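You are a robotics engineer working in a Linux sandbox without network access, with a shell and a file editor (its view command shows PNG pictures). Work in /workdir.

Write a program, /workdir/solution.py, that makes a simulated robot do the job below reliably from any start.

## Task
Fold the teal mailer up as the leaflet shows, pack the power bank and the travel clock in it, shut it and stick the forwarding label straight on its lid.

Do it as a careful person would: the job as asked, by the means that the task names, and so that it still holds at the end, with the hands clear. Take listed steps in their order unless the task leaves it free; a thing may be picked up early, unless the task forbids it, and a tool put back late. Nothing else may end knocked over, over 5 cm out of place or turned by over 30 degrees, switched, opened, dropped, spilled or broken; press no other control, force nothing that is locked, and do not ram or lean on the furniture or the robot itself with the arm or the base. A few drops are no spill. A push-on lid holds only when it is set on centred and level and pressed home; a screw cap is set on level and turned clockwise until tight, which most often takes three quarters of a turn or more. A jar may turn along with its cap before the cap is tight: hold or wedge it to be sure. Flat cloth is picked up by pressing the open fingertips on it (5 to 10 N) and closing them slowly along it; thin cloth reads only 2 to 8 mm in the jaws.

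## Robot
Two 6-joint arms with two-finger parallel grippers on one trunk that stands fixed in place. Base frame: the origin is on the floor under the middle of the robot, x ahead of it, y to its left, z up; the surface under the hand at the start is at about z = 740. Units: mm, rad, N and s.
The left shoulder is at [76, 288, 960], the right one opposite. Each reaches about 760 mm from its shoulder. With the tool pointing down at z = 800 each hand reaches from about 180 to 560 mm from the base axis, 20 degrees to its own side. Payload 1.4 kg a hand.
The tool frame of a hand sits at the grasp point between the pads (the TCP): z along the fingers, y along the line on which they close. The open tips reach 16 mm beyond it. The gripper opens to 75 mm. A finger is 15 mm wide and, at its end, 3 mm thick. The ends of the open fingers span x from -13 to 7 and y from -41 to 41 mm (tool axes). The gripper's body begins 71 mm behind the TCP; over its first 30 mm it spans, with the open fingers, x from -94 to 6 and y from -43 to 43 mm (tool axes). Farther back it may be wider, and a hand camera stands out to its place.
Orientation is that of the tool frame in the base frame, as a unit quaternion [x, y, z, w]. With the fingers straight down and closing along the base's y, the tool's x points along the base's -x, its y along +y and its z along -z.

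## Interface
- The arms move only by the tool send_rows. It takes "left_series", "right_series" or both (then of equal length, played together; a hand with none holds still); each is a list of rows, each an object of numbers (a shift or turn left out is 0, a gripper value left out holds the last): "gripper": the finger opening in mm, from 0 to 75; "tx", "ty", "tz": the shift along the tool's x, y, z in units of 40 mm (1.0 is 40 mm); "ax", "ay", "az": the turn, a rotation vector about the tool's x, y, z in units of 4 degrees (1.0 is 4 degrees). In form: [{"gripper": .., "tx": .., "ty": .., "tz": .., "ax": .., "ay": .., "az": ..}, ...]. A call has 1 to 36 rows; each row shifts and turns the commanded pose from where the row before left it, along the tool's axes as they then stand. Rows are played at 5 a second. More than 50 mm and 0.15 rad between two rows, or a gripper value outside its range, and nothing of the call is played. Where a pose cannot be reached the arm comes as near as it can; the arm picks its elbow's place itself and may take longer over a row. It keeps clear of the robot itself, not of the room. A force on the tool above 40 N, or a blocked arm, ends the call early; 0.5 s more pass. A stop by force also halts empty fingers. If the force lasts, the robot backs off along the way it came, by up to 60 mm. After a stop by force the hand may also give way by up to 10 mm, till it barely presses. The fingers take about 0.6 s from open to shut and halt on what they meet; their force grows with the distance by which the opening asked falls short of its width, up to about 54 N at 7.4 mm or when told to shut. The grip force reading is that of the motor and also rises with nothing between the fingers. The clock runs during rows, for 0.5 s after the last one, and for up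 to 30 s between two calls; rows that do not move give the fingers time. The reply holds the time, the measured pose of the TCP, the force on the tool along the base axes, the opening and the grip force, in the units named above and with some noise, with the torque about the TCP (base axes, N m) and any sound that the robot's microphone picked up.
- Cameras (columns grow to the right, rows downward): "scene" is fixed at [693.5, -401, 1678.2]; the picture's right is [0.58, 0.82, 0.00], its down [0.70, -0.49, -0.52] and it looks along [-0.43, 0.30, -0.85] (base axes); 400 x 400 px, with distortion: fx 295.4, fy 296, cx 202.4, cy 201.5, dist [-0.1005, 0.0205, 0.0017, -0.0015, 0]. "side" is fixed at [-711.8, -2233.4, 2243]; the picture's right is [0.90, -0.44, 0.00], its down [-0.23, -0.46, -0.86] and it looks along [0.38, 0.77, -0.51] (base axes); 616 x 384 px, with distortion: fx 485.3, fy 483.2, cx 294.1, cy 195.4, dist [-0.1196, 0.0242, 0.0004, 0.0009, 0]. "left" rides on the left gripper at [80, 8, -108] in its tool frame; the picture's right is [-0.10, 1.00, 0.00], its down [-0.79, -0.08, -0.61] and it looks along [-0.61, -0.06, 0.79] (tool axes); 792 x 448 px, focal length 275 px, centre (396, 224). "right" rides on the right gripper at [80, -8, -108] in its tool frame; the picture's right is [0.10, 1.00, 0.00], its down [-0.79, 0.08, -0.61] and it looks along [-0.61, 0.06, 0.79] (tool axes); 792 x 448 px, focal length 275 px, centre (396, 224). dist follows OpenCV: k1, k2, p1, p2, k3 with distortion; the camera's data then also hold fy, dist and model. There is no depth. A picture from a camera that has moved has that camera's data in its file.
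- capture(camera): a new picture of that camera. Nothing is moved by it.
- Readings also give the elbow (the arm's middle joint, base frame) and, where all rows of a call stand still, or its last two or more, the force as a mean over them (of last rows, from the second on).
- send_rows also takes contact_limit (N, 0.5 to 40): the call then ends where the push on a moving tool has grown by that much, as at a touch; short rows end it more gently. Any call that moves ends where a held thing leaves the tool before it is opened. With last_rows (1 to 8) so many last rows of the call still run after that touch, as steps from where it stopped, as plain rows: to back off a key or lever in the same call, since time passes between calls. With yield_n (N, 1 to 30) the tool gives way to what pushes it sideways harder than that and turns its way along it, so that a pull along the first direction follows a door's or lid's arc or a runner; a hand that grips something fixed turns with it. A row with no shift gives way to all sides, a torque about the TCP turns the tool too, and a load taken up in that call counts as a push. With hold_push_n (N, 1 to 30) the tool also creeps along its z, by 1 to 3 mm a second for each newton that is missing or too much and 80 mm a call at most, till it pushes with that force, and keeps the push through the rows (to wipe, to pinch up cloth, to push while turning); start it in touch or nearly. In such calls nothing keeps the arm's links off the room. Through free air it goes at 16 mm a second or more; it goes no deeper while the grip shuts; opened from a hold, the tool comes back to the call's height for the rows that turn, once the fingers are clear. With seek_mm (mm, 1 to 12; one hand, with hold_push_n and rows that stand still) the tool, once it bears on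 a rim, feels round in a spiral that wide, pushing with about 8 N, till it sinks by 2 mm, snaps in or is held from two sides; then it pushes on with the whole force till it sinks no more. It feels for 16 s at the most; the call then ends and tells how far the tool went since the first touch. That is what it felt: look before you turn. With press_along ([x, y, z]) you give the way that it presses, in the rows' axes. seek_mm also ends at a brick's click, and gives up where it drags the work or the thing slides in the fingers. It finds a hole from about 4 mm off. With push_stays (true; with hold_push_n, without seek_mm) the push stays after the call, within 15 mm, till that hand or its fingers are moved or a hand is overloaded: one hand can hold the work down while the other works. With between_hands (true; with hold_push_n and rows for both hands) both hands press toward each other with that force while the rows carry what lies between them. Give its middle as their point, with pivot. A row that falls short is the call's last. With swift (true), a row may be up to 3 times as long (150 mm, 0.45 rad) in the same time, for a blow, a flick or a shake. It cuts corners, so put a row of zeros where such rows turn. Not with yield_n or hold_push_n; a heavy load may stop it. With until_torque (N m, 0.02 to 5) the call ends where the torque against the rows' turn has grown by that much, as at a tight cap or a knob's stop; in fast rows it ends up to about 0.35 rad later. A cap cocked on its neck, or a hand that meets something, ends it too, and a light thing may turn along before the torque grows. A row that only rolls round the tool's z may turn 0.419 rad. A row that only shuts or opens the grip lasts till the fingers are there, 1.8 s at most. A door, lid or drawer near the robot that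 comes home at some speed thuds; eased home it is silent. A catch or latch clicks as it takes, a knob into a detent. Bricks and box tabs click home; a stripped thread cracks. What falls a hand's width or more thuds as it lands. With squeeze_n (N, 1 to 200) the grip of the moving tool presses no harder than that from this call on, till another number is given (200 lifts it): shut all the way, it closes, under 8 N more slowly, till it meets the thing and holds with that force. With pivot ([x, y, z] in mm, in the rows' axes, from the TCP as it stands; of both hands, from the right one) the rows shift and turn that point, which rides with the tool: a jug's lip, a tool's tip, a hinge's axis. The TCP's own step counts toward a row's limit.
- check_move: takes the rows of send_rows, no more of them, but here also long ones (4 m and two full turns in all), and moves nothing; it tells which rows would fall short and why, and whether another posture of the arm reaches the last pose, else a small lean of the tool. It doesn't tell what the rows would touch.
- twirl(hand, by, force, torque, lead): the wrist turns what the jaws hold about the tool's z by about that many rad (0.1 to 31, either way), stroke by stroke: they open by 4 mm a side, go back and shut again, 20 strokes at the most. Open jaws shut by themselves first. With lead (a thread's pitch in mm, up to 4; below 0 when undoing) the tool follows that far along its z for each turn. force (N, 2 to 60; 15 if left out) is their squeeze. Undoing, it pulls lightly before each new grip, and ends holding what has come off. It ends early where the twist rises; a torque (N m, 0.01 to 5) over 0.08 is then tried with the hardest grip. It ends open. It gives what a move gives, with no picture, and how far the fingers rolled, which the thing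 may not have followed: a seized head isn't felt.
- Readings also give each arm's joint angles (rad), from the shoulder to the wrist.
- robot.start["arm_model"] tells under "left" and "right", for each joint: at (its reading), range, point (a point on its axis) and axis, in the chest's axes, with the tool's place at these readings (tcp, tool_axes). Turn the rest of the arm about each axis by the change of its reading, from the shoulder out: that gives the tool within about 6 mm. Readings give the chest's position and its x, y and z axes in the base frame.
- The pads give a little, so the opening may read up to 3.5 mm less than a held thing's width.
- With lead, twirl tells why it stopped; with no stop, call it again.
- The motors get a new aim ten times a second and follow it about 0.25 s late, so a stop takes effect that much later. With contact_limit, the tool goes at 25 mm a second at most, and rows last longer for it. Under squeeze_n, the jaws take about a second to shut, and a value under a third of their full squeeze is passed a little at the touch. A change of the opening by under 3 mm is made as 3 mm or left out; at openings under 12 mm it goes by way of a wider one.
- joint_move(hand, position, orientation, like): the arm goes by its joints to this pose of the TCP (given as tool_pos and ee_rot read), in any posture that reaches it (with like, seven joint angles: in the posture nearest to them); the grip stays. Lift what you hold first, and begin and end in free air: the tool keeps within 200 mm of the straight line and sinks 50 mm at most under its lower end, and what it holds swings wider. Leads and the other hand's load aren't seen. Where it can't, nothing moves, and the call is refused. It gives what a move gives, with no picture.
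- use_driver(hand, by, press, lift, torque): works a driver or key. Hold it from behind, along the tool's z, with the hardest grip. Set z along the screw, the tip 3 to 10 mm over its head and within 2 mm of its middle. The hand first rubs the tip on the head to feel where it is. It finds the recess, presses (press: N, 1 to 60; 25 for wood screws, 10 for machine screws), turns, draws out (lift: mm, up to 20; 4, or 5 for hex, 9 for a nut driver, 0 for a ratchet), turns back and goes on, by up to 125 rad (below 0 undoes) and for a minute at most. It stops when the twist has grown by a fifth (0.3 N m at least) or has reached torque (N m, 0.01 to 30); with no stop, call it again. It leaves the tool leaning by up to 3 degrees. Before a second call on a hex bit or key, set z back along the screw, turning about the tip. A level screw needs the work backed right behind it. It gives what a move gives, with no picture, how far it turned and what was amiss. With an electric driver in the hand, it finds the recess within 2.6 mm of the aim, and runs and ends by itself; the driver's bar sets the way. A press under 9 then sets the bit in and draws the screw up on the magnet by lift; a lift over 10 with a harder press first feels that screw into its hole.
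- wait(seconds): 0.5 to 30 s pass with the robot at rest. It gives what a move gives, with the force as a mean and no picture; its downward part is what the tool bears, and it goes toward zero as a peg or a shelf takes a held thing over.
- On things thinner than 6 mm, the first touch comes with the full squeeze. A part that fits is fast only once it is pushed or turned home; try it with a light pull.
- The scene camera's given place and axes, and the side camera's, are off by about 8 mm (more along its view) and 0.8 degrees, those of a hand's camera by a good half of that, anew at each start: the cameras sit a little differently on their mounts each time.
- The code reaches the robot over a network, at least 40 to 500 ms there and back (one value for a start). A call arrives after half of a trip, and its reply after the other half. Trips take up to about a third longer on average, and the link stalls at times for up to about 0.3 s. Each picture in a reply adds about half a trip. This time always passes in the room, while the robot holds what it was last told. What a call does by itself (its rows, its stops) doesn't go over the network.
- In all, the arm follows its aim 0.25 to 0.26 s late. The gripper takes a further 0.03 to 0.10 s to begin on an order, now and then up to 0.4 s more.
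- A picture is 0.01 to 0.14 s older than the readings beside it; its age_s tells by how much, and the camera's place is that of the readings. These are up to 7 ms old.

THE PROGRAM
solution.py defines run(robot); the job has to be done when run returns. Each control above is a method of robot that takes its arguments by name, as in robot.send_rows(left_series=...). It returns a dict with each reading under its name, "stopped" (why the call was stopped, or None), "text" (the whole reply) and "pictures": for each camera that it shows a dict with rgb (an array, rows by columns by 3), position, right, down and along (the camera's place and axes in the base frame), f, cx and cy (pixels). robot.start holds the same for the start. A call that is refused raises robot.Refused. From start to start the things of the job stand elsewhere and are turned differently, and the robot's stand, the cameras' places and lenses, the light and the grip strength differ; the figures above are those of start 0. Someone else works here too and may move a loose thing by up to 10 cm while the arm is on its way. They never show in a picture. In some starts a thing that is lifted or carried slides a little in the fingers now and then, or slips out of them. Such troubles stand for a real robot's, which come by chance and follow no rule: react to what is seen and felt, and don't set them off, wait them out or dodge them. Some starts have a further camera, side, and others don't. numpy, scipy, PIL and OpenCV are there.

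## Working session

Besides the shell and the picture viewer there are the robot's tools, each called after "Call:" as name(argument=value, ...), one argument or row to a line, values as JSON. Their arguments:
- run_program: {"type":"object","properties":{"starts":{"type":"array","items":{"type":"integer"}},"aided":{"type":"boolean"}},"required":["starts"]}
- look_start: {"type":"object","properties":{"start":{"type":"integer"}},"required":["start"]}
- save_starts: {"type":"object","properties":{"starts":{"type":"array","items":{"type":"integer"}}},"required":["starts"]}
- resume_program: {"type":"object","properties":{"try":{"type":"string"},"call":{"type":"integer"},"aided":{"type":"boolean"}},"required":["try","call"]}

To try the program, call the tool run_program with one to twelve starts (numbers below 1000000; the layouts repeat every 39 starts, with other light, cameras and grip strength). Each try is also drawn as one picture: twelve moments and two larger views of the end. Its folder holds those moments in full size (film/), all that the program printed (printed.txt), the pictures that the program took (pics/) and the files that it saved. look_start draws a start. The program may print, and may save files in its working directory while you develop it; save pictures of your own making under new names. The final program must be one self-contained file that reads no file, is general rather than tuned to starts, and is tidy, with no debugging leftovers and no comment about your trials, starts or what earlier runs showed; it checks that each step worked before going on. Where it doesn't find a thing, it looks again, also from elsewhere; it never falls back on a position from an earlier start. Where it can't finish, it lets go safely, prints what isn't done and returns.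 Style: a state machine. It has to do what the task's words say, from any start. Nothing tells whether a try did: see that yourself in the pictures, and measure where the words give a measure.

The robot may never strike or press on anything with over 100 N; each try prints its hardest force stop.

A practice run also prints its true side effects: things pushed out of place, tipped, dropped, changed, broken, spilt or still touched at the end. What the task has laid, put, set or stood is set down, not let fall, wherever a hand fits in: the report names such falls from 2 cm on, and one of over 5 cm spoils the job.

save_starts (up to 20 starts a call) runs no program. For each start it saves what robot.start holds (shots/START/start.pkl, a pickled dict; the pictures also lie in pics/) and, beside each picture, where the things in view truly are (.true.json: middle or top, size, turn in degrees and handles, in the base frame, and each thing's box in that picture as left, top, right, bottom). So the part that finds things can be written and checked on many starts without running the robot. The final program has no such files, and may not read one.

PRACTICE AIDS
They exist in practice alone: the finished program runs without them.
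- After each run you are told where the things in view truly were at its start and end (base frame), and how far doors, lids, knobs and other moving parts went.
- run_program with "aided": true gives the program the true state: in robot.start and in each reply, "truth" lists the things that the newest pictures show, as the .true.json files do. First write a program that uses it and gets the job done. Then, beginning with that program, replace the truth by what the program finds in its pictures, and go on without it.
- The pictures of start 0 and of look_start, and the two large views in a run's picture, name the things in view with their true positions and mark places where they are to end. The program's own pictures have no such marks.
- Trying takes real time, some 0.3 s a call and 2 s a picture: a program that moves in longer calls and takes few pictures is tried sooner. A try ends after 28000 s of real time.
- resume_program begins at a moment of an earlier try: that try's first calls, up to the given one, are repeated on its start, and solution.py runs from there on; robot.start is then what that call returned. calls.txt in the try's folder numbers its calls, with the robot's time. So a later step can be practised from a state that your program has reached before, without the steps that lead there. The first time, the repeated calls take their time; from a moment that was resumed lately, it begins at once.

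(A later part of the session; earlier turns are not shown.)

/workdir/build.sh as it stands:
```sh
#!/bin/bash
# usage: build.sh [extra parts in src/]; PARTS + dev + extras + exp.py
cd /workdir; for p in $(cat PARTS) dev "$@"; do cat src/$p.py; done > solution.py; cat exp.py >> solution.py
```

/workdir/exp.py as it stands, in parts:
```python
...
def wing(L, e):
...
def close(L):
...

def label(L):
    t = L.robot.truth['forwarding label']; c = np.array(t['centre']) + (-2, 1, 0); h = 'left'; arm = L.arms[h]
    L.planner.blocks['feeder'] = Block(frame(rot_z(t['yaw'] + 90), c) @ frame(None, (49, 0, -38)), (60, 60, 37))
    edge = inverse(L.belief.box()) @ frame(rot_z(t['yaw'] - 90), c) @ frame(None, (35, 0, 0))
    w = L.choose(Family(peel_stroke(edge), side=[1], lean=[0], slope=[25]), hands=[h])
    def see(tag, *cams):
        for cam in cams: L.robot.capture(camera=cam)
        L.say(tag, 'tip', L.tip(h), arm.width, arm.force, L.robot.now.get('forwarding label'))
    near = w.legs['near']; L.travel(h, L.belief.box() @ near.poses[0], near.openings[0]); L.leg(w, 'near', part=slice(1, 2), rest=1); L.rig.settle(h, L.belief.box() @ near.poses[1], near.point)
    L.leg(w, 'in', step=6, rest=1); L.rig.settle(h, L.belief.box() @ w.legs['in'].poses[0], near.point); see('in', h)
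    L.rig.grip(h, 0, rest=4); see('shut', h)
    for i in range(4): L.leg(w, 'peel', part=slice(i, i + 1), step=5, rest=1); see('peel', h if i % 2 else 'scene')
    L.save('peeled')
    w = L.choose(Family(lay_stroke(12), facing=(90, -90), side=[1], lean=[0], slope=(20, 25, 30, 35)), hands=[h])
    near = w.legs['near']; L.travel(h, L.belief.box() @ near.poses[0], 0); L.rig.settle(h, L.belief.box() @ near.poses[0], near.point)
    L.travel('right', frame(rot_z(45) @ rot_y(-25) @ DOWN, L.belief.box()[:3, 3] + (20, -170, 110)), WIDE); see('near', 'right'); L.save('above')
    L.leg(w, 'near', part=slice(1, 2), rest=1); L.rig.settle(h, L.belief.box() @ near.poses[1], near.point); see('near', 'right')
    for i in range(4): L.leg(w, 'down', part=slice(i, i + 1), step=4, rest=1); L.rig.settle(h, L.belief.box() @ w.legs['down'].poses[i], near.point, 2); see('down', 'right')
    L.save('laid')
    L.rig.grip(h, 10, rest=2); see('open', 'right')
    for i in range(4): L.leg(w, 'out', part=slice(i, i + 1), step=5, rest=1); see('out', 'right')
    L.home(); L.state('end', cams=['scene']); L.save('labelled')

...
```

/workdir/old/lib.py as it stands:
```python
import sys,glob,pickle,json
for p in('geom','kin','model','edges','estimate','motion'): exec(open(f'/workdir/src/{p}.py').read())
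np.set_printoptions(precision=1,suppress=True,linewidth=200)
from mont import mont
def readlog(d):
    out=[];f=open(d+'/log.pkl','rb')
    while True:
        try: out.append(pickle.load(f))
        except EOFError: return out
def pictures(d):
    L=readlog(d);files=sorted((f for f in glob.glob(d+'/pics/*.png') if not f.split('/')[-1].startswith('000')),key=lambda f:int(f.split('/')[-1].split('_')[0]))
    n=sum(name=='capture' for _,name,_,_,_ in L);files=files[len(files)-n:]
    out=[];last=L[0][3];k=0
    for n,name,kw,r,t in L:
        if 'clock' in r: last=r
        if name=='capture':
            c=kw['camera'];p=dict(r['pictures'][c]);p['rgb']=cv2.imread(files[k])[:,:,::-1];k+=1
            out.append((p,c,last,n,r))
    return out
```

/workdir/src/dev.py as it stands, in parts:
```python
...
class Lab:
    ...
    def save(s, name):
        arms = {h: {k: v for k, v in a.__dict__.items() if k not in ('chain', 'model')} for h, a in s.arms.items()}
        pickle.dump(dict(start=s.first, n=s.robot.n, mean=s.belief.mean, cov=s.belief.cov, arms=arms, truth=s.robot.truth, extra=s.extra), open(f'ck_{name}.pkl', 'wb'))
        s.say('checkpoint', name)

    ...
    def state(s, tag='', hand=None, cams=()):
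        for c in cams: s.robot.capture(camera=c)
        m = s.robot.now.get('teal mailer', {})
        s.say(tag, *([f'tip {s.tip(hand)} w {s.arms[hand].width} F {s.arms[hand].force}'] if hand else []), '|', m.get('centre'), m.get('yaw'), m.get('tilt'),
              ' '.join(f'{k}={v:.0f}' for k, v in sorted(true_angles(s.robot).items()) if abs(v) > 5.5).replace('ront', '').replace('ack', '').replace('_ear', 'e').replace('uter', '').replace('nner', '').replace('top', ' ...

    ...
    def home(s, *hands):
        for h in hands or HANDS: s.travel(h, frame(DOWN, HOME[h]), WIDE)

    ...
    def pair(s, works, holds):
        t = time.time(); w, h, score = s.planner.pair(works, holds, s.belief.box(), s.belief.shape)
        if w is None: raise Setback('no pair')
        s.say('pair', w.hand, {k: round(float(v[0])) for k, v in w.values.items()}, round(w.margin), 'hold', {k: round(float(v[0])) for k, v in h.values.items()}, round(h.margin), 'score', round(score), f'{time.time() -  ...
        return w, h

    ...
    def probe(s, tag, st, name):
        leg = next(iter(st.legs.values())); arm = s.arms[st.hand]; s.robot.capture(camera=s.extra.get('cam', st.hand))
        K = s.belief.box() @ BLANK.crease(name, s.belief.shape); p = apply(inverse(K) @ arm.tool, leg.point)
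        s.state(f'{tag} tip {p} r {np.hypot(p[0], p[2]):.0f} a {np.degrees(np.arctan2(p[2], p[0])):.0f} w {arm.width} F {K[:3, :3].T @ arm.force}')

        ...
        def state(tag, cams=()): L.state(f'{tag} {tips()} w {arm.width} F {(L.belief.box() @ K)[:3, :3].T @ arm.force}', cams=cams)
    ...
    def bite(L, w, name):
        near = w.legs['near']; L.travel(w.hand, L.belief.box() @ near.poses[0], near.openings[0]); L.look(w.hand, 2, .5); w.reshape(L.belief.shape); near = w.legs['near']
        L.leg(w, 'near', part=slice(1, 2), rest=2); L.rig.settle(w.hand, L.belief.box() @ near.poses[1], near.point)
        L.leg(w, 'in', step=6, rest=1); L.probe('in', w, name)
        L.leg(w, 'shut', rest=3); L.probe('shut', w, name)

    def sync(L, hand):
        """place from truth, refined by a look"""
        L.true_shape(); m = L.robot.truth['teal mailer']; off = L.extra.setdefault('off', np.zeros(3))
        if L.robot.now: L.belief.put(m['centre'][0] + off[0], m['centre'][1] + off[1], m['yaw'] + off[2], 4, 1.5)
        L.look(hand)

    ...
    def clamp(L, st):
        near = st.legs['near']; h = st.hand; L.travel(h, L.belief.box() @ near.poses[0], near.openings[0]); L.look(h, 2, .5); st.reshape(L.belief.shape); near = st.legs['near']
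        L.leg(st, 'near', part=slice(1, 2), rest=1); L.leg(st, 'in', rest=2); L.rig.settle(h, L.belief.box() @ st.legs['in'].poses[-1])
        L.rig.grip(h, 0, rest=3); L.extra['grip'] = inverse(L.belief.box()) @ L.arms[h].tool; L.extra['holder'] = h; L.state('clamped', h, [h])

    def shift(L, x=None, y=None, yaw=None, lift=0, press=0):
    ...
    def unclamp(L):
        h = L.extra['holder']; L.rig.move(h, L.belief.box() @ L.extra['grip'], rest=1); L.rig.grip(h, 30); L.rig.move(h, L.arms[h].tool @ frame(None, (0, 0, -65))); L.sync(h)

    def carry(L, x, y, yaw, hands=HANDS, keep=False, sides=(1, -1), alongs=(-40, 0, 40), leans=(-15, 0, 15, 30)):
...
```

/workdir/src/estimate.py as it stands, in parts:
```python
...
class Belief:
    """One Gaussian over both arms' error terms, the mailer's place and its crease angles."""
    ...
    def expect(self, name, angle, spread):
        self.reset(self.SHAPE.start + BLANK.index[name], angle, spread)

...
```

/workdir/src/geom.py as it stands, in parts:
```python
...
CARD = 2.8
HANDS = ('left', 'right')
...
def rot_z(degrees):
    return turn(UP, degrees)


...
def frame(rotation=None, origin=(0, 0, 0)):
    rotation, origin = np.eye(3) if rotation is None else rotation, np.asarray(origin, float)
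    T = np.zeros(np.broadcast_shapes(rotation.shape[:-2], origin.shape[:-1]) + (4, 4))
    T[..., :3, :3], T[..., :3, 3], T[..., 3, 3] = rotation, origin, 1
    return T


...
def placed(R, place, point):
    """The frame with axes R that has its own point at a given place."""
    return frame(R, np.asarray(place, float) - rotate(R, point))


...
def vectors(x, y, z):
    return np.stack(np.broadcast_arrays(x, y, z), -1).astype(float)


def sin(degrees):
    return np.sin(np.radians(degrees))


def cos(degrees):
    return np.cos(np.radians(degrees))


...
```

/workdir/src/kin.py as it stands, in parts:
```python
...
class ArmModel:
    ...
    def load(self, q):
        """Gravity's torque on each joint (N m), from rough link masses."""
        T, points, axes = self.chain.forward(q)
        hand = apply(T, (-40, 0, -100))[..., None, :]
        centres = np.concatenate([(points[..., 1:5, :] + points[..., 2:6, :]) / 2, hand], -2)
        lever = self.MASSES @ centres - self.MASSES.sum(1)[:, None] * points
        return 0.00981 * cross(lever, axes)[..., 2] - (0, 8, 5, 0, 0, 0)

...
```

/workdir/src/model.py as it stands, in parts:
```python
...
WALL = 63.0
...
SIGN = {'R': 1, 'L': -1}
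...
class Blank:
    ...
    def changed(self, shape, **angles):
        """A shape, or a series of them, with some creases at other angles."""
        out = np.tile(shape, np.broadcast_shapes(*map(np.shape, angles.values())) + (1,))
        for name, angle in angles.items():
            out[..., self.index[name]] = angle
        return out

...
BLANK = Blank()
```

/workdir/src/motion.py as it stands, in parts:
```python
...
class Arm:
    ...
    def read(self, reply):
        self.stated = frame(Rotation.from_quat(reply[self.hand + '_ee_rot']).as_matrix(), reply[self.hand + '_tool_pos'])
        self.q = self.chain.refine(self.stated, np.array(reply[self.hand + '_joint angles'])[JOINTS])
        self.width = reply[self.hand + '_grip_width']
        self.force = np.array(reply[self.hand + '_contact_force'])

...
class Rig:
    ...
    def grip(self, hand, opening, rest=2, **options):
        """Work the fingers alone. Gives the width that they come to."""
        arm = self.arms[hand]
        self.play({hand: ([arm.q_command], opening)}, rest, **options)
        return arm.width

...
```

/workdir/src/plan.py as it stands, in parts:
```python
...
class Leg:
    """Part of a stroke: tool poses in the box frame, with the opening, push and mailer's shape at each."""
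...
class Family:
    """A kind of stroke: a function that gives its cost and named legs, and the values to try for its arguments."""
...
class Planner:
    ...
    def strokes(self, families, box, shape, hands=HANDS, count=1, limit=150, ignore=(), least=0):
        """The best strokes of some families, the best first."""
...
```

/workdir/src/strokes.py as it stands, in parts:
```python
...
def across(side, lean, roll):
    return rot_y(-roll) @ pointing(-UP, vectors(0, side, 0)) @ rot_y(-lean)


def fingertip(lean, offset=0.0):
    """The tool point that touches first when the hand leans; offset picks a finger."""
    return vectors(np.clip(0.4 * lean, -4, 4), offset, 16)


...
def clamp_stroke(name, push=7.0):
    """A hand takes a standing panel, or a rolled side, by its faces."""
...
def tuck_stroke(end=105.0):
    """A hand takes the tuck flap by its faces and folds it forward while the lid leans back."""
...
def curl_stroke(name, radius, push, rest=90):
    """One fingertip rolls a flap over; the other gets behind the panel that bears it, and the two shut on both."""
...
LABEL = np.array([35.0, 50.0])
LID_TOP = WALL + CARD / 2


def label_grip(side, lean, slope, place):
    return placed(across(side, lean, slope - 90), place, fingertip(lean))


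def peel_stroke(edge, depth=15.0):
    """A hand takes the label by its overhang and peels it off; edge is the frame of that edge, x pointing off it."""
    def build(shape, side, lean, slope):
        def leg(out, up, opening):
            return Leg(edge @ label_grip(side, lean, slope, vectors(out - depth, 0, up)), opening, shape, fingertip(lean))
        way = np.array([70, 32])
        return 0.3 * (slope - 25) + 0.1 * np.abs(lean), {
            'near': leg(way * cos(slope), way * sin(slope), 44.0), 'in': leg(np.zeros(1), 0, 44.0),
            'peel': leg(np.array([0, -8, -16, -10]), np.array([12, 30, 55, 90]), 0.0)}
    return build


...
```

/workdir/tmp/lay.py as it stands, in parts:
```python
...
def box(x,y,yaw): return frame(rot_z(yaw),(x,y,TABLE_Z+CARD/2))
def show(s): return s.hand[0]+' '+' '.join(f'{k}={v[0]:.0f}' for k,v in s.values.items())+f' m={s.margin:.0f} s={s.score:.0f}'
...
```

```bash
cd /workdir; python3 - <<'E'
import re
s=open('src/strokes.py').read()
a=s.index("def peel_stroke"); 
s=s[:a]+'''def peel_stroke(edge):
    """A hand takes the label by an overhanging corner and peels it off; edge is that edge's frame, x pointing off it."""
    def build(shape, side, lean, slope):
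        def leg(slopes, out, up, opening, pull=0.0):
            poses = edge @ label_grip(side, lean, slopes, vectors(out, -side * CORNER[1], up))
            return Leg(poses, opening, shape, fingertip(lean), press=pull, way=edge[:3, :3] @ vectors(cos(70), 0, sin(70)))
        way, slopes = np.array([70, 32]), np.maximum(slope, [40, 55, 55])
        strip = OVERHANG - CORNER[0]
        return 0.3 * (slope - 20) + 0.1 * np.abs(lean), {
            'near': leg(slope, way * cos(slope) - CORNER[0], way * sin(slope), 44.0),
            'in': leg(slope, np.array([-CORNER[0]]), 0, 44.0),
            'peel': leg(slopes, strip * cos(slopes) - OVERHANG, strip * sin(slopes), 0.0, np.array([3, 5, 6])),
            'lift': leg(55, np.array([-14, -10, -4, 5]), np.array([25, 50, 80, 115]), 0.0, np.array([5, 4, 2, 0]))}
    return build


def lay_stroke(x):
    """A hand lays the label on the lid, far edge first, and draws its finger out from under it."""
    free = 2 * LABEL[0] - CORNER[0]

    def build(shape, facing, side, lean, slope):
        far = frame(rot_z(facing), (x, 2, LID_TOP)) @ frame(None, (-LABEL[0], 0, 0))

        def leg(out, up, opening):
            poses = far @ label_grip(side, lean, slope, vectors(out, -side * CORNER[1], up))
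            return Leg(poses, opening, shape, fingertip(lean), ('lid', 'tuck', 'back', 'front', 'topR', 'topL', 'outerR', 'outerL', 'innerR', 'innerL', 'wingR', 'wingL'))
        down = slope * np.array([1, 0.7, 0.4, 0])
        return 0.3 * (slope - 20), {
            'near': leg(free * cos(slope), free * sin(slope) + np.array([45, 14]), 0.0),
            'down': leg(free * cos(down), np.maximum(free * sin(down), 4), 0.0),
            'out': leg(free + np.array([2, 20, 45, 60]), np.array([7, 7, 12, 45]), 10.0)}
    return build


def dab_stroke(place, push=8.0, opening=0.0):
    """The fingertips press on a place of the shut lid."""
    def build(shape, facing, lean):
        def leg(heights, press=0.0):
            poses = placed(rot_z(facing) @ across(1, lean, 0), vectors(place[0], place[1], LID_TOP + heights), fingertip(lean))
            return Leg(poses, opening, shape, fingertip(lean), ('lid', 'tuck', 'wingR', 'wingL'), press)
        return 0.05 * np.abs(lean - 10), {
            'near': leg(np.array([50, 12])), 'press': leg(np.array([4, 0, 0, 0]), push * np.array([0, 0.4, 0.8, 1]))}
    return build
'''
s=s.replace("LID_TOP = WALL + CARD / 2\n","CORNER, OVERHANG = (15.0, 44.0), 24.0\nLID_TOP = WALL + CARD / 2\n")
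open('src/strokes.py','w').write(s)
e=open('exp.py').read()
a=e.index("def label(L)")
e=e[:a]+'''TK=[Family(tuck_stroke(112),side=(1,-1),lean=(-30,-15,0,15,30),along=(-25,0,25),slope=(3,15),back=(10,20,30,40))]
def tuck(L):
    w, h = L.pair(TK, SC('R', 'L') + CL); L.clamp(h); L.shift(press=6); L.bite(w, 'tuck')
    L.leg(w, 'over', step=8, rest=2); L.probe('over', w, 'tuck'); L.state(cams=['scene']); L.leg(w, 'back', step=8, rest=2); L.probe('back', w, 'tuck')
    L.rig.grip(w.hand, 36); L.leg(w, 'leave'); L.belief.expect('tuck', 60, 3); L.sync(w.hand); L.state('tucked'); L.home(w.hand); L.unclamp(); L.home(h.hand); L.state('free', cams=['scene']); L.save('tuck')

def trial(robot):
    L = Lab(robot, '/workdir/runs/077_start34/ck_wingL.pkl')
    L.carry(420, -40, -135); L.home(); L.save('moved')
    tuck(L); close(L)
'''
open('exp.py','w').write(e)
E
cat > tmp/t1.py <<'E'
from lay import *
import pickle
st=pickle.load(open('/workdir/runs/077_start34/ck_wingL.pkl','rb'));sh=st['mean'][Belief.SHAPE];print(dict(zip(BLANK.names,sh.round())))
CL = [Family(clamp_stroke('front'), side=(1, -1), lean=(-15, 0, 15, 30), along=(-40, -20, 0, 20, 40))]
def SC(*ends): return [Family(clamp_stroke('outer'+e),side=(1,-1),lean=(15,30,45),along=(-25,0,25)) for e in ends]
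TK=[Family(tuck_stroke(112),side=(1,-1),lean=(-30,-15,0,15,30),along=(-25,0,25),slope=(3,15),back=(10,20,30,40))]
for x in (360,420,480):
  for yaw in (-165,-150,-135,-120,-105):
    w,h,sc=P.pair(TK,SC('R','L')+CL,box(x,-40,yaw),sh)
    print(x,yaw,(show(w),'|',h.legs['in'].touches.argmax(),show(h),round(sc)) if w else None)
E
cat tmp/lib.py; ./build.sh; cd tmp; python3 t1.py
```

```text
import sys,glob,pickle,json,os
PARTS=open('/workdir/PARTS').read().split()
for p in PARTS: exec(compile(open(f'/workdir/src/{p}.py').read(),p+'.py','exec'))
np.set_printoptions(precision=1,suppress=True,linewidth=200)
from mont import mont
def readlog(d):
    out=[];f=open(d+'/log.pkl','rb')
    while True:
        try: out.append(pickle.load(f))
        except EOFError: return out
def pictures(d):
    L=readlog(d);files=sorted((f for f in glob.glob(d+'/pics/*.png') if not f.split('/')[-1].startswith('000')),key=lambda f:int(f.split('/')[-1].split('_')[0]))
    n=sum(name=='capture' for _,name,_,_,_ in L);files=files[len(files)-n:]
    out=[];last=L[0][3];k=0
    for n,name,kw,r,t in L:
        if 'clock' in r: last=r
        if name=='capture':
            c=kw['camera'];p=dict(r['pictures'][c]);p['rgb']=cv2.imread(files[k])[:,:,::-1];k+=1
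            out.append((p,c,last,n,r))
    return out
{'floor': np.float64(0.0), 'front': np.float64(91.0), 'back': np.float64(90.0), 'lid': np.float64(-0.0), 'tuck': np.float64(-1.0), 'front_earR': np.float64(90.0), 'back_earR': np.float64(89.0), 'wingR': np.float64(91.0), 'outerR': np.float64(89.0), 'topR': np.float64(92.0), 'innerR': np.float64(87.0), 'front_earL': np.float64(90.0), 'back_earL': np.float64(88.0), 'wingL': np.float64(91.0), 'outerL': np.float64(89.0), 'topL': np.float64(84.0), 'innerL': np.float64(96.0)}
360 -165 None
360 -150 None
360 -135 ('r side=-1 lean=30 along=-25 slope=3 back=40 m=15 s=4', '|', np.int64(11), 'l side=1 lean=45 along=25 m=7 s=5', -6)
360 -120 ('r side=-1 lean=30 along=-25 slope=15 back=40 m=15 s=4', '|', np.int64(11), 'l side=1 lean=45 along=25 m=7 s=5', -9)
360 -105 None
420 -165 None
420 -150 None
420 -135 ('r side=-1 lean=30 along=-25 slope=3 back=40 m=15 s=4', '|', np.int64(11), 'l side=1 lean=45 along=25 m=6 s=4', -6)
420 -120 ('r side=-1 lean=30 along=-25 slope=15 back=40 m=18 s=4', '|', np.int64(11), 'l side=1 lean=45 along=25 m=7 s=5', -6)
420 -105 None
480 -165 None
480 -150 None
480 -135 ('r side=-1 lean=30 along=-25 slope=15 back=40 m=20 s=4', '|', np.int64(11), 'l side=1 lean=45 along=25 m=5 s=4', -6)
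480 -120 ('r side=-1 lean=30 along=-25 slope=15 back=40 m=20 s=4', '|', np.int64(11), 'l side=1 lean=45 along=25 m=6 s=4', -6)
480 -105 None
```

```bash
cd /workdir/tmp; cat > t1.py <<'E'
from lay import *
import pickle
st=pickle.load(open('/workdir/runs/077_start34/ck_wingL.pkl','rb'));sh=st['mean'][Belief.SHAPE]
CL = [Family(clamp_stroke('front'), side=(1, -1), lean=(-15, 0, 15, 30), along=(-40, -20, 0, 20, 40))]
def SC(*ends): return [Family(clamp_stroke('outer'+e),side=(1,-1),lean=(15,30,45),along=(-25,0,25)) for e in ends]
TK=[Family(tuck_stroke(108),side=(1,-1),lean=(-45,-30,-15,0,15,30,45),along=(-25,0,25),slope=(3,15,30),back=(10,20,30,40))]
for x,y in ((360,-40),(420,-40),(480,-40),(420,40),(480,40)):
  for yaw in (-180,-165,-150,-135,-120,-105,-90):
    bx=box(x,y,yaw); o=[show(s[0]) if s else '-' for s in (P.strokes(TK,bx,sh,[h]) for h in HANDS)]
    w,h,sc=P.pair(TK,SC('R','L')+CL,bx,sh)
    print(x,y,yaw,o,(w.hand,BLANK.names[h.legs['in'].touches.argmax()],show(h),round(sc)) if w else None)
E
python3 t1.py
```

```text
360 -40 -180 ['l side=-1 lean=0 along=-25 slope=30 back=30 m=18 s=8', '-'] None
360 -40 -165 ['l side=-1 lean=0 along=-25 slope=30 back=30 m=21 s=8', 'r side=-1 lean=45 along=25 slope=3 back=40 m=9 s=-1'] ('right', 'front_earL', 'l side=1 lean=45 along=25 m=7 s=5', -5)
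360 -40 -150 ['l side=1 lean=0 along=-25 slope=30 back=30 m=22 s=8', 'r side=-1 lean=45 along=25 slope=15 back=30 m=13 s=5'] ('right', 'front_earL', 'l side=1 lean=45 along=25 m=7 s=5', -5)
360 -40 -135 ['l side=1 lean=0 along=-25 slope=30 back=30 m=23 s=8', 'r side=-1 lean=30 along=25 slope=30 back=30 m=14 s=6'] ('right', 'front_earL', 'l side=1 lean=45 along=25 m=7 s=5', -3)
360 -40 -120 ['l side=1 lean=0 along=-25 slope=30 back=30 m=22 s=8', 'r side=-1 lean=15 along=-25 slope=30 back=30 m=14 s=7'] ('right', 'front_earL', 'l side=1 lean=45 along=25 m=7 s=5', -8)
360 -40 -105 ['l side=1 lean=0 along=0 slope=30 back=30 m=18 s=8', 'r side=-1 lean=0 along=0 slope=30 back=30 m=13 s=7'] None
360 -40 -90 ['l side=1 lean=0 along=25 slope=30 back=30 m=15 s=8', 'r side=-1 lean=0 along=-25 slope=30 back=30 m=15 s=8'] None
420 -40 -180 ['l side=-1 lean=15 along=0 slope=30 back=20 m=13 s=8', '-'] None
420 -40 -165 ['l side=-1 lean=15 along=25 slope=30 back=20 m=12 s=7', 'r side=-1 lean=45 along=25 slope=3 back=40 m=13 s=3'] None
420 -40 -150 ['l side=1 lean=0 along=-25 slope=30 back=30 m=19 s=8', 'r side=-1 lean=45 along=0 slope=15 back=30 m=16 s=6'] ('right', 'front_earL', 'l side=1 lean=45 along=25 m=6 s=4', -4)
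420 -40 -135 ['l side=1 lean=0 along=-25 slope=30 back=30 m=19 s=8', 'r side=-1 lean=30 along=-25 slope=30 back=30 m=18 s=6'] ('right', 'front_earL', 'l side=1 lean=45 along=25 m=6 s=4', -5)
420 -40 -120 ['l side=1 lean=0 along=25 slope=30 back=30 m=17 s=8', 'r side=-1 lean=15 along=-25 slope=30 back=30 m=16 s=7'] ('right', 'front_earL', 'l side=1 lean=45 along=25 m=7 s=5', -8)
420 -40 -105 ['l side=1 lean=15 along=-25 slope=30 back=20 m=13 s=9', 'r side=-1 lean=0 along=-25 slope=30 back=30 m=15 s=8'] None
420 -40 -90 ['l side=1 lean=15 along=0 slope=30 back=20 m=14 s=9', 'r side=-1 lean=0 along=-25 slope=30 back=30 m=19 s=8'] None
480 -40 -180 ['l side=-1 lean=30 along=0 slope=30 back=20 m=17 s=8', '-'] None
480 -40 -165 ['l side=-1 lean=30 along=0 slope=30 back=20 m=15 s=8', 'r side=-1 lean=45 along=0 slope=3 back=40 m=15 s=4'] None
480 -40 -150 ['l side=-1 lean=45 along=0 slope=30 back=20 m=15 s=8', 'r side=-1 lean=45 along=0 slope=30 back=20 m=16 s=8'] ('right', 'front_earL', 'l side=1 lean=45 along=25 m=5 s=3', -3)
480 -40 -135 ['l side=1 lean=0 along=-25 slope=30 back=20 m=2 s=-2', 'r side=-1 lean=45 along=25 slope=15 back=20 m=15 s=8'] ('right', 'front_earL', 'l side=1 lean=45 along=25 m=5 s=4', -5)
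480 -40 -120 ['l side=-1 lean=0 along=25 slope=30 back=20 m=4 s=-0', 'r side=-1 lean=30 along=25 slope=30 back=20 m=18 s=8'] ('right', 'front_earL', 'l side=1 lean=45 along=25 m=6 s=4', -5)
480 -40 -105 ['l side=-1 lean=-15 along=0 slope=30 back=20 m=14 s=9', 'r side=-1 lean=15 along=0 slope=30 back=20 m=13 s=8'] None
480 -40 -90 ['l side=1 lean=30 along=0 slope=30 back=20 m=15 s=8', 'r side=-1 lean=15 along=25 slope=30 back=20 m=13 s=8'] ('left', 'front_earR', 'r side=-1 lean=45 along=-25 m=7 s=5', -3)
420 40 -180 ['l side=-1 lean=0 along=-25 slope=30 back=30 m=14 s=8', '-'] None
420 40 -165 ['l side=-1 lean=0 along=-25 slope=30 back=30 m=18 s=8', 'r side=-1 lean=45 along=0 slope=3 back=40 m=5 s=-5'] None
420 40 -150 ['l side=-1 lean=0 along=-25 slope=30 back=30 m=21 s=8', 'r side=-1 lean=45 along=25 slope=3 back=30 m=14 s=5'] None
420 40 -135 ['l side=1 lean=0 along=-25 slope=30 back=30 m=21 s=8', 'r side=-1 lean=45 along=0 slope=30 back=20 m=16 s=8'] ('right', 'front_earL', 'l side=1 lean=45 along=25 m=7 s=5', -3)
420 40 -120 ['l side=1 lean=0 along=-25 slope=30 back=30 m=22 s=8', 'r side=-1 lean=30 along=25 slope=30 back=20 m=14 s=8'] ('right', 'front_earL', 'l side=1 lean=45 along=25 m=7 s=5', -5)
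420 40 -105 ['l side=1 lean=0 along=-25 slope=30 back=30 m=21 s=8', 'r side=-1 lean=30 along=25 slope=30 back=20 m=17 s=8'] ('right', 'front_earL', 'l side=1 lean=45 along=25 m=7 s=6', -8)
420 40 -90 ['l side=1 lean=0 along=0 slope=30 back=30 m=19 s=8', 'r side=-1 lean=15 along=0 slope=30 back=20 m=14 s=9'] None
480 40 -180 ['l side=-1 lean=30 along=25 slope=30 back=20 m=16 s=8', '-'] None
480 40 -165 ['l side=-1 lean=15 along=0 slope=30 back=20 m=15 s=9', 'r side=-1 lean=45 along=-25 slope=3 back=40 m=7 s=-3'] None
480 40 -150 ['l side=-1 lean=15 along=25 slope=30 back=20 m=13 s=8', 'r side=-1 lean=45 along=25 slope=30 back=20 m=14 s=8'] ('right', 'front_earL', 'l side=1 lean=45 along=25 m=6 s=4', -4)
480 40 -135 ['l side=1 lean=0 along=-25 slope=30 back=30 m=23 s=8', 'r side=-1 lean=45 along=0 slope=15 back=20 m=16 s=8'] ('right', 'front_earL', 'l side=1 lean=45 along=25 m=6 s=4', -2)
480 40 -120 ['l side=1 lean=-15 along=0 slope=30 back=20 m=13 s=8', 'r side=-1 lean=30 along=-25 slope=30 back=20 m=17 s=8'] ('right', 'front_earL', 'l side=1 lean=45 along=25 m=6 s=4', -3)
480 40 -105 ['l side=1 lean=0 along=25 slope=30 back=30 m=16 s=8', 'r side=-1 lean=30 along=-25 slope=30 back=20 m=15 s=8'] ('right', 'front_earL', 'l side=1 lean=45 along=25 m=7 s=5', -3)
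480 40 -90 ['l side=1 lean=15 along=-25 slope=30 back=20 m=13 s=8', 'r side=-1 lean=30 along=0 slope=30 back=20 m=15 s=8'] None
```

```bash
cd /workdir/tmp; cat > t1.py <<'E'
from lay import *
import pickle
st=pickle.load(open('/workdir/runs/077_start34/ck_wingL.pkl','rb'));sh=st['mean'][Belief.SHAPE];sh=BLANK.changed(sh,wingR=0.,wingL=0.)
CL = [Family(clamp_stroke('front'), side=(1, -1), lean=(-15, 0, 15, 30,45,55), along=(-55,-40, -20, 20, 40,55))]
def SC(*ends): return [Family(clamp_stroke('outer'+e),side=(1,-1),lean=(0,15,30,45,55),along=(-20,0,20)) for e in ends]
def CW(e): return [Family(curl_stroke('wing'+e,33,4),side=(1,-1),lean=(-50,-35,-20,0,20,35,50),along=[SIGN[e]*176],first=(-35,-20,0),last=(0,12))]
TK=[Family(tuck_stroke(108),side=(1,-1),lean=(-45,-30,-15,0,15,30,45),along=(-25,0,25),slope=(3,15,30),back=(10,20,30,40))]
for x,y in ((380,-20),(430,-20),(480,-20)):
  for yaw in (-165,-150,-135,-120,-105,-90):
    bx=box(x,y,yaw)
    w,h,sc=P.pair(TK,SC('R','L')+CL,bx,sh)
    print(x,y,yaw,(show(w),BLANK.names[h.legs['in'].touches.argmax()],show(h),round(sc)) if w else None)
    w,h,sc=P.pair(CW('R'),SC('L')+CL,bx,BLANK.changed(sh,tuck=58.,lid=-15.))
    print('       wing',(show(w),BLANK.names[h.legs['in'].touches.argmax()],show(h),round(sc)) if w else None)
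E
python3 t1.py
```

```text
380 -20 -165 ('r side=-1 lean=45 along=-25 slope=3 back=40 m=8 s=-2', 'front_earL', 'l side=1 lean=45 along=20 m=11 s=9', -4)
       wing ('r side=-1 lean=-50 along=176 first=-20 last=0 m=2 s=1', 'front', 'l side=1 lean=15 along=-55 m=17 s=14', 1)
380 -20 -150 ('r side=-1 lean=45 along=-25 slope=3 back=40 m=15 s=4', 'front_earL', 'l side=1 lean=45 along=0 m=17 s=12', 2)
       wing ('r side=-1 lean=-35 along=176 first=-20 last=0 m=11 s=11', 'front', 'l side=1 lean=0 along=-40 m=17 s=14', 10)
380 -20 -135 ('r side=-1 lean=45 along=-25 slope=15 back=30 m=15 s=6', 'front_earL', 'l side=1 lean=45 along=0 m=18 s=12', 4)
       wing ('r side=-1 lean=-35 along=176 first=-20 last=0 m=11 s=11', 'front_earL', 'l side=1 lean=30 along=0 m=22 s=13', 10)
380 -20 -120 ('r side=-1 lean=45 along=0 slope=15 back=30 m=15 s=6', 'front_earL', 'l side=1 lean=30 along=20 m=20 s=13', 2)
       wing ('r side=-1 lean=-20 along=176 first=0 last=0 m=15 s=13', 'front_earL', 'l side=1 lean=30 along=0 m=22 s=13', 12)
380 -20 -105 ('r side=-1 lean=30 along=-25 slope=30 back=30 m=19 s=6', 'front', 'l side=-1 lean=45 along=-55 m=2 s=0', -8)
       wing ('r side=-1 lean=-20 along=176 first=0 last=0 m=11 s=10', 'front_earL', 'l side=1 lean=30 along=0 m=19 s=13', 9)
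380 -20 -90 ('l side=1 lean=30 along=25 slope=15 back=30 m=16 s=6', 'front', 'r side=1 lean=45 along=55 m=2 s=1', -8)
       wing ('r side=1 lean=35 along=176 first=0 last=0 m=9 s=8', 'front', 'l side=-1 lean=15 along=-40 m=16 s=14', 8)
430 -20 -165 None
       wing ('r side=-1 lean=-35 along=176 first=-35 last=0 m=11 s=10', 'front', 'l side=1 lean=15 along=-55 m=17 s=14', 10)
430 -20 -150 ('r side=-1 lean=45 along=-25 slope=15 back=30 m=15 s=6', 'front_earL', 'l side=1 lean=55 along=-20 m=14 s=12', 4)
       wing ('r side=-1 lean=-35 along=176 first=-20 last=0 m=11 s=11', 'front', 'l side=1 lean=0 along=-40 m=13 s=12', 10)
430 -20 -135 ('r side=-1 lean=45 along=-25 slope=15 back=30 m=18 s=6', 'front_earL', 'l side=1 lean=45 along=0 m=17 s=12', 4)
       wing ('r side=-1 lean=-20 along=176 first=0 last=0 m=15 s=13', 'front_earL', 'l side=1 lean=30 along=0 m=23 s=13', 12)
430 -20 -120 ('r side=-1 lean=45 along=-25 slope=3 back=30 m=15 s=6', 'front_earL', 'l side=1 lean=45 along=0 m=17 s=12', 4)
       wing ('r side=-1 lean=-20 along=176 first=0 last=0 m=16 s=13', 'front_earL', 'l side=1 lean=30 along=0 m=23 s=13', 12)
430 -20 -105 ('r side=-1 lean=30 along=-25 slope=30 back=30 m=22 s=6', 'front_earL', 'l side=1 lean=30 along=0 m=10 s=9', -7)
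       wing ('r side=-1 lean=-20 along=176 first=0 last=0 m=12 s=10', 'front_earL', 'l side=1 lean=30 along=0 m=19 s=13', 9)
430 -20 -90 ('l side=1 lean=30 along=25 slope=30 back=30 m=23 s=6', 'front', 'r side=1 lean=45 along=55 m=2 s=0', -7)
       wing None
480 -20 -165 None
       wing ('r side=-1 lean=-35 along=176 first=-20 last=0 m=11 s=11', 'front', 'l side=1 lean=15 along=-20 m=13 s=13', 10)
480 -20 -150 ('r side=-1 lean=45 along=-25 slope=30 back=20 m=13 s=7', 'front_earL', 'l side=1 lean=55 along=-20 m=13 s=11', 4)
       wing ('r side=-1 lean=-20 along=176 first=-20 last=0 m=13 s=12', 'front_earL', 'l side=1 lean=30 along=0 m=15 s=13', 11)
480 -20 -135 ('r side=-1 lean=45 along=-25 slope=3 back=30 m=17 s=6', 'front_earL', 'l side=1 lean=45 along=0 m=16 s=12', 4)
       wing ('r side=-1 lean=-20 along=176 first=0 last=0 m=25 s=13', 'front_earL', 'l side=1 lean=30 along=0 m=23 s=13', 12)
480 -20 -120 ('r side=-1 lean=30 along=-25 slope=30 back=20 m=12 s=7', 'front_earL', 'l side=1 lean=55 along=-20 m=13 s=11', 2)
       wing ('r side=-1 lean=-20 along=176 first=0 last=0 m=17 s=13', 'front_earL', 'l side=1 lean=30 along=0 m=23 s=13', 12)
480 -20 -105 ('l side=-1 lean=-45 along=0 slope=30 back=20 m=15 s=8', 'front_earR', 'r side=-1 lean=45 along=0 m=18 s=12', 6)
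       wing ('r side=-1 lean=-20 along=176 first=0 last=0 m=12 s=10', 'front_earL', 'l side=1 lean=30 along=0 m=20 s=13', 9)
480 -20 -90 ('l side=1 lean=45 along=25 slope=30 back=30 m=24 s=6', 'front_earR', 'r side=-1 lean=55 along=20 m=15 s=12', 4)
       wing None
```

```bash
cd /workdir; python3 - <<'E'
e=open('exp.py').read()
e=e.replace("lean=(15,30,45),along=(-25,0,25)) for e in ends]","lean=(15,30,45,55),along=(-20,0,20)) for e in ends]")
e=e.replace("TK=[Family(tuck_stroke(112),side=(1,-1),lean=(-30,-15,0,15,30),along=(-25,0,25),slope=(3,15),back=(10,20,30,40))]","TK=[Family(tuck_stroke(110),side=(1,-1),lean=(-45,-30,-15,0,15,30,45),along=(-25,0,25),slope=(3,15,30),back=(10,20,30,40))]")
a=e.index("def trial")
e=e[:a]+'''def trial(robot):
    L = Lab(robot, '/workdir/runs/074_start34/ck_packed.pkl')
    L.planner.blocks.pop('power bank', 0); L.planner.blocks.pop('travel clock', 0)
    L.carry(430, 20, -55); L.home(); L.save('moved')
    tuck(L); wing(L, 'L'); L.carry(420, -30, -130); L.home(); wing(L, 'R'); close(L)
'''
open('exp.py','w').write(e)
E
./build.sh; python3 dry.py 34
```

```text
572 pair left {'side': 1, 'lean': 30, 'along': 25, 'slope': 30, 'back': 30} 20 hold {'side': -1, 'lean': 45, 'along': 0} 17 score -4 2.2s
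611 pair left {'side': 1, 'lean': -20, 'along': -176, 'first': 0, 'last': 0} 20 hold {'side': -1, 'lean': 45, 'along': 0} 17 score 11 1.0s
659 pair right {'side': -1, 'lean': -20, 'along': 176, 'first': -20, 'last': 0} 14 hold {'side': 1, 'lean': -15, 'along': -20} 13 score 11 1.0s
694 chose right {'side': -1, 'lean': 30, 'along': 0} margin 22 0.0s
dry done, clock 277
```

Call:
resume_program(
  try="074_start34",
  call=556,
  aided=true,
)

```text
start 34: the program ran to its end; ended at 1475 s after 213 calls; force stops 0; side effects: none; picture: runs/090_start34/film.png
truly, at the start (base frame, mm): teal mailer middle [417.0, -26.0, 741.0], turned -120.0 degrees; power bank middle [588.0, -297.0, 748.0], turned -177.0 degrees; teal mailer inside top [420.0, -28.0, 743.0], turned -120.0 degrees; travel clock middle [507.0, -442.0, 749.0], turned -10.0 degrees; forwarding label middle [557.0, 295.0, 815.0], turned -127.0 degrees; teal mailer right inner wall middle [323.0, -190.0, 741.0], turned to 0.0 degrees (shut 90.0, open 0.0); teal mailer right wall top middle [340.0, -161.0, 741.0], turned to -0.0 degrees (shut 90.0, open 0.0); teal mailer right outer wall middle [357.0, -130.0, 741.0], turned to -0.0 degrees (shut 90.0, open 0.0); teal mailer right front ear middle [287.0, -78.0, 741.0], turned to -0.0 degrees (shut 90.0, open 0.0); teal mailer front wall middle [341.0, 17.0, 741.0], turned to 0.0 degrees (shut 90.0, open 0.0); teal mailer right back ear middle [437.0, -165.0, 741.0], turned to -0.0 degrees (shut 90.0, open 0.0); teal mailer left front ear middle [396.0, 112.0, 741.0], turned to -0.0 degrees (shut 90.0, open 0.0); teal mailer left outer wall middle [477.0, 78.0, 741.0], turned to -0.0 degrees (shut 90.0, open 0.0); teal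 mailer back wall middle [493.0, -70.0, 741.0], turned to -0.0 degrees (shut 90.0, open 0.0); teal mailer right lid wing middle [519.0, -200.0, 741.0], turned to 0.0 degrees (shut 90.0, open 0.0); teal mailer left wall top middle [494.0, 108.0, 741.0], turned to -0.0 degrees (shut 90.0, open 0.0)
truly, at the end (base frame, mm): teal mailer middle [420.0, -27.0, 742.0], turned -131.0 degrees; power bank middle [446.0, -3.0, 751.0], turned 50.0 degrees; teal mailer inside top [423.0, -30.0, 743.0], turned -131.0 degrees; travel clock middle [408.0, -56.0, 752.0], turned 50.0 degrees; forwarding label middle [557.0, 295.0, 815.0], turned -127.0 degrees; teal mailer right lid wing middle [358.0, -104.0, 820.0], turned to -20.8 degrees (shut 90.0, open 0.0); teal mailer right wall top middle [365.0, -92.0, 804.0], turned to 95.0 degrees (shut 90.0, open 0.0); teal mailer right back ear middle [388.0, -112.0, 771.0], turned to 89.5 degrees (shut 90.0, open 0.0); teal mailer right outer wall middle [363.0, -94.0, 773.0], turned to 89.6 degrees (shut 90.0, open 0.0); teal mailer right inner wall middle [367.0, -89.0, 773.0], turned to 85.4 degrees (shut 90.0, open 0.0); teal mailer right front ear middle [341.0, -71.0, 772.0], turned to 89.5 degrees (shut 90.0, open 0.0); teal mailer lid middle [421.0, -28.0, 812.0], turned to 81.9 degrees (shut 90.0, open 0.0); teal mailer tuck flap middle [380.0, 7.0, 791.0], turned to 96.5 degrees (shut 90.0, open 0.0); teal mailer back wall middle [463.0, -64.0, 773.0], turned to 90.5 degrees (shut 90.0, open 0.0); teal mailer left front ear middle [452.0, 58.0, 772.0], turned to 89.5 degrees (shut 90.0, open 0.0); teal mailer front wall middle [377.0, 10.0, 773.0], turned to 89.3 degrees (shut 90.0, open 0.0)
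truly, parts that move: teal mailer right inner wall turns from 90 (shut) to 0 (open) degrees: 0 at the start, 0 to 110.5 on the way, 85.4 at the end; teal mailer right wall top turns from 90 (shut) to 0 (open) degrees: -0 at the start, -0 to 98.1 on the way, 95 at the end; teal mailer right outer wall turns from 90 (shut) to 0 (open) degrees: -0 at the start, -0.1 to 90.4 on the way, 89.6 at the end; teal mailer right front ear turns from 90 (shut) to 0 (open) degrees: -0 at the start, -50.8 to 172 on the way, 89.5 at the end; teal mailer front wall turns from 90 (shut) to 0 (open) degrees: 0 at the start, 0 to 154.2 on the way, 89.3 at the end; teal mailer right back ear turns from 90 (shut) to 0 (open) degrees: -0 at the start, -27.9 to 155.6 on the way, 89.5 at the end; teal mailer left front ear turns from 90 (shut) to 0 (open) degrees: -0 at the start, -50.9 to 172 on the way, 89.5 at the end; teal mailer left outer wall turns from 90 (shut) to 0 (open) degrees: -0 at the start, -0.1 to 90.4 on the way, 89.6 at the end
```

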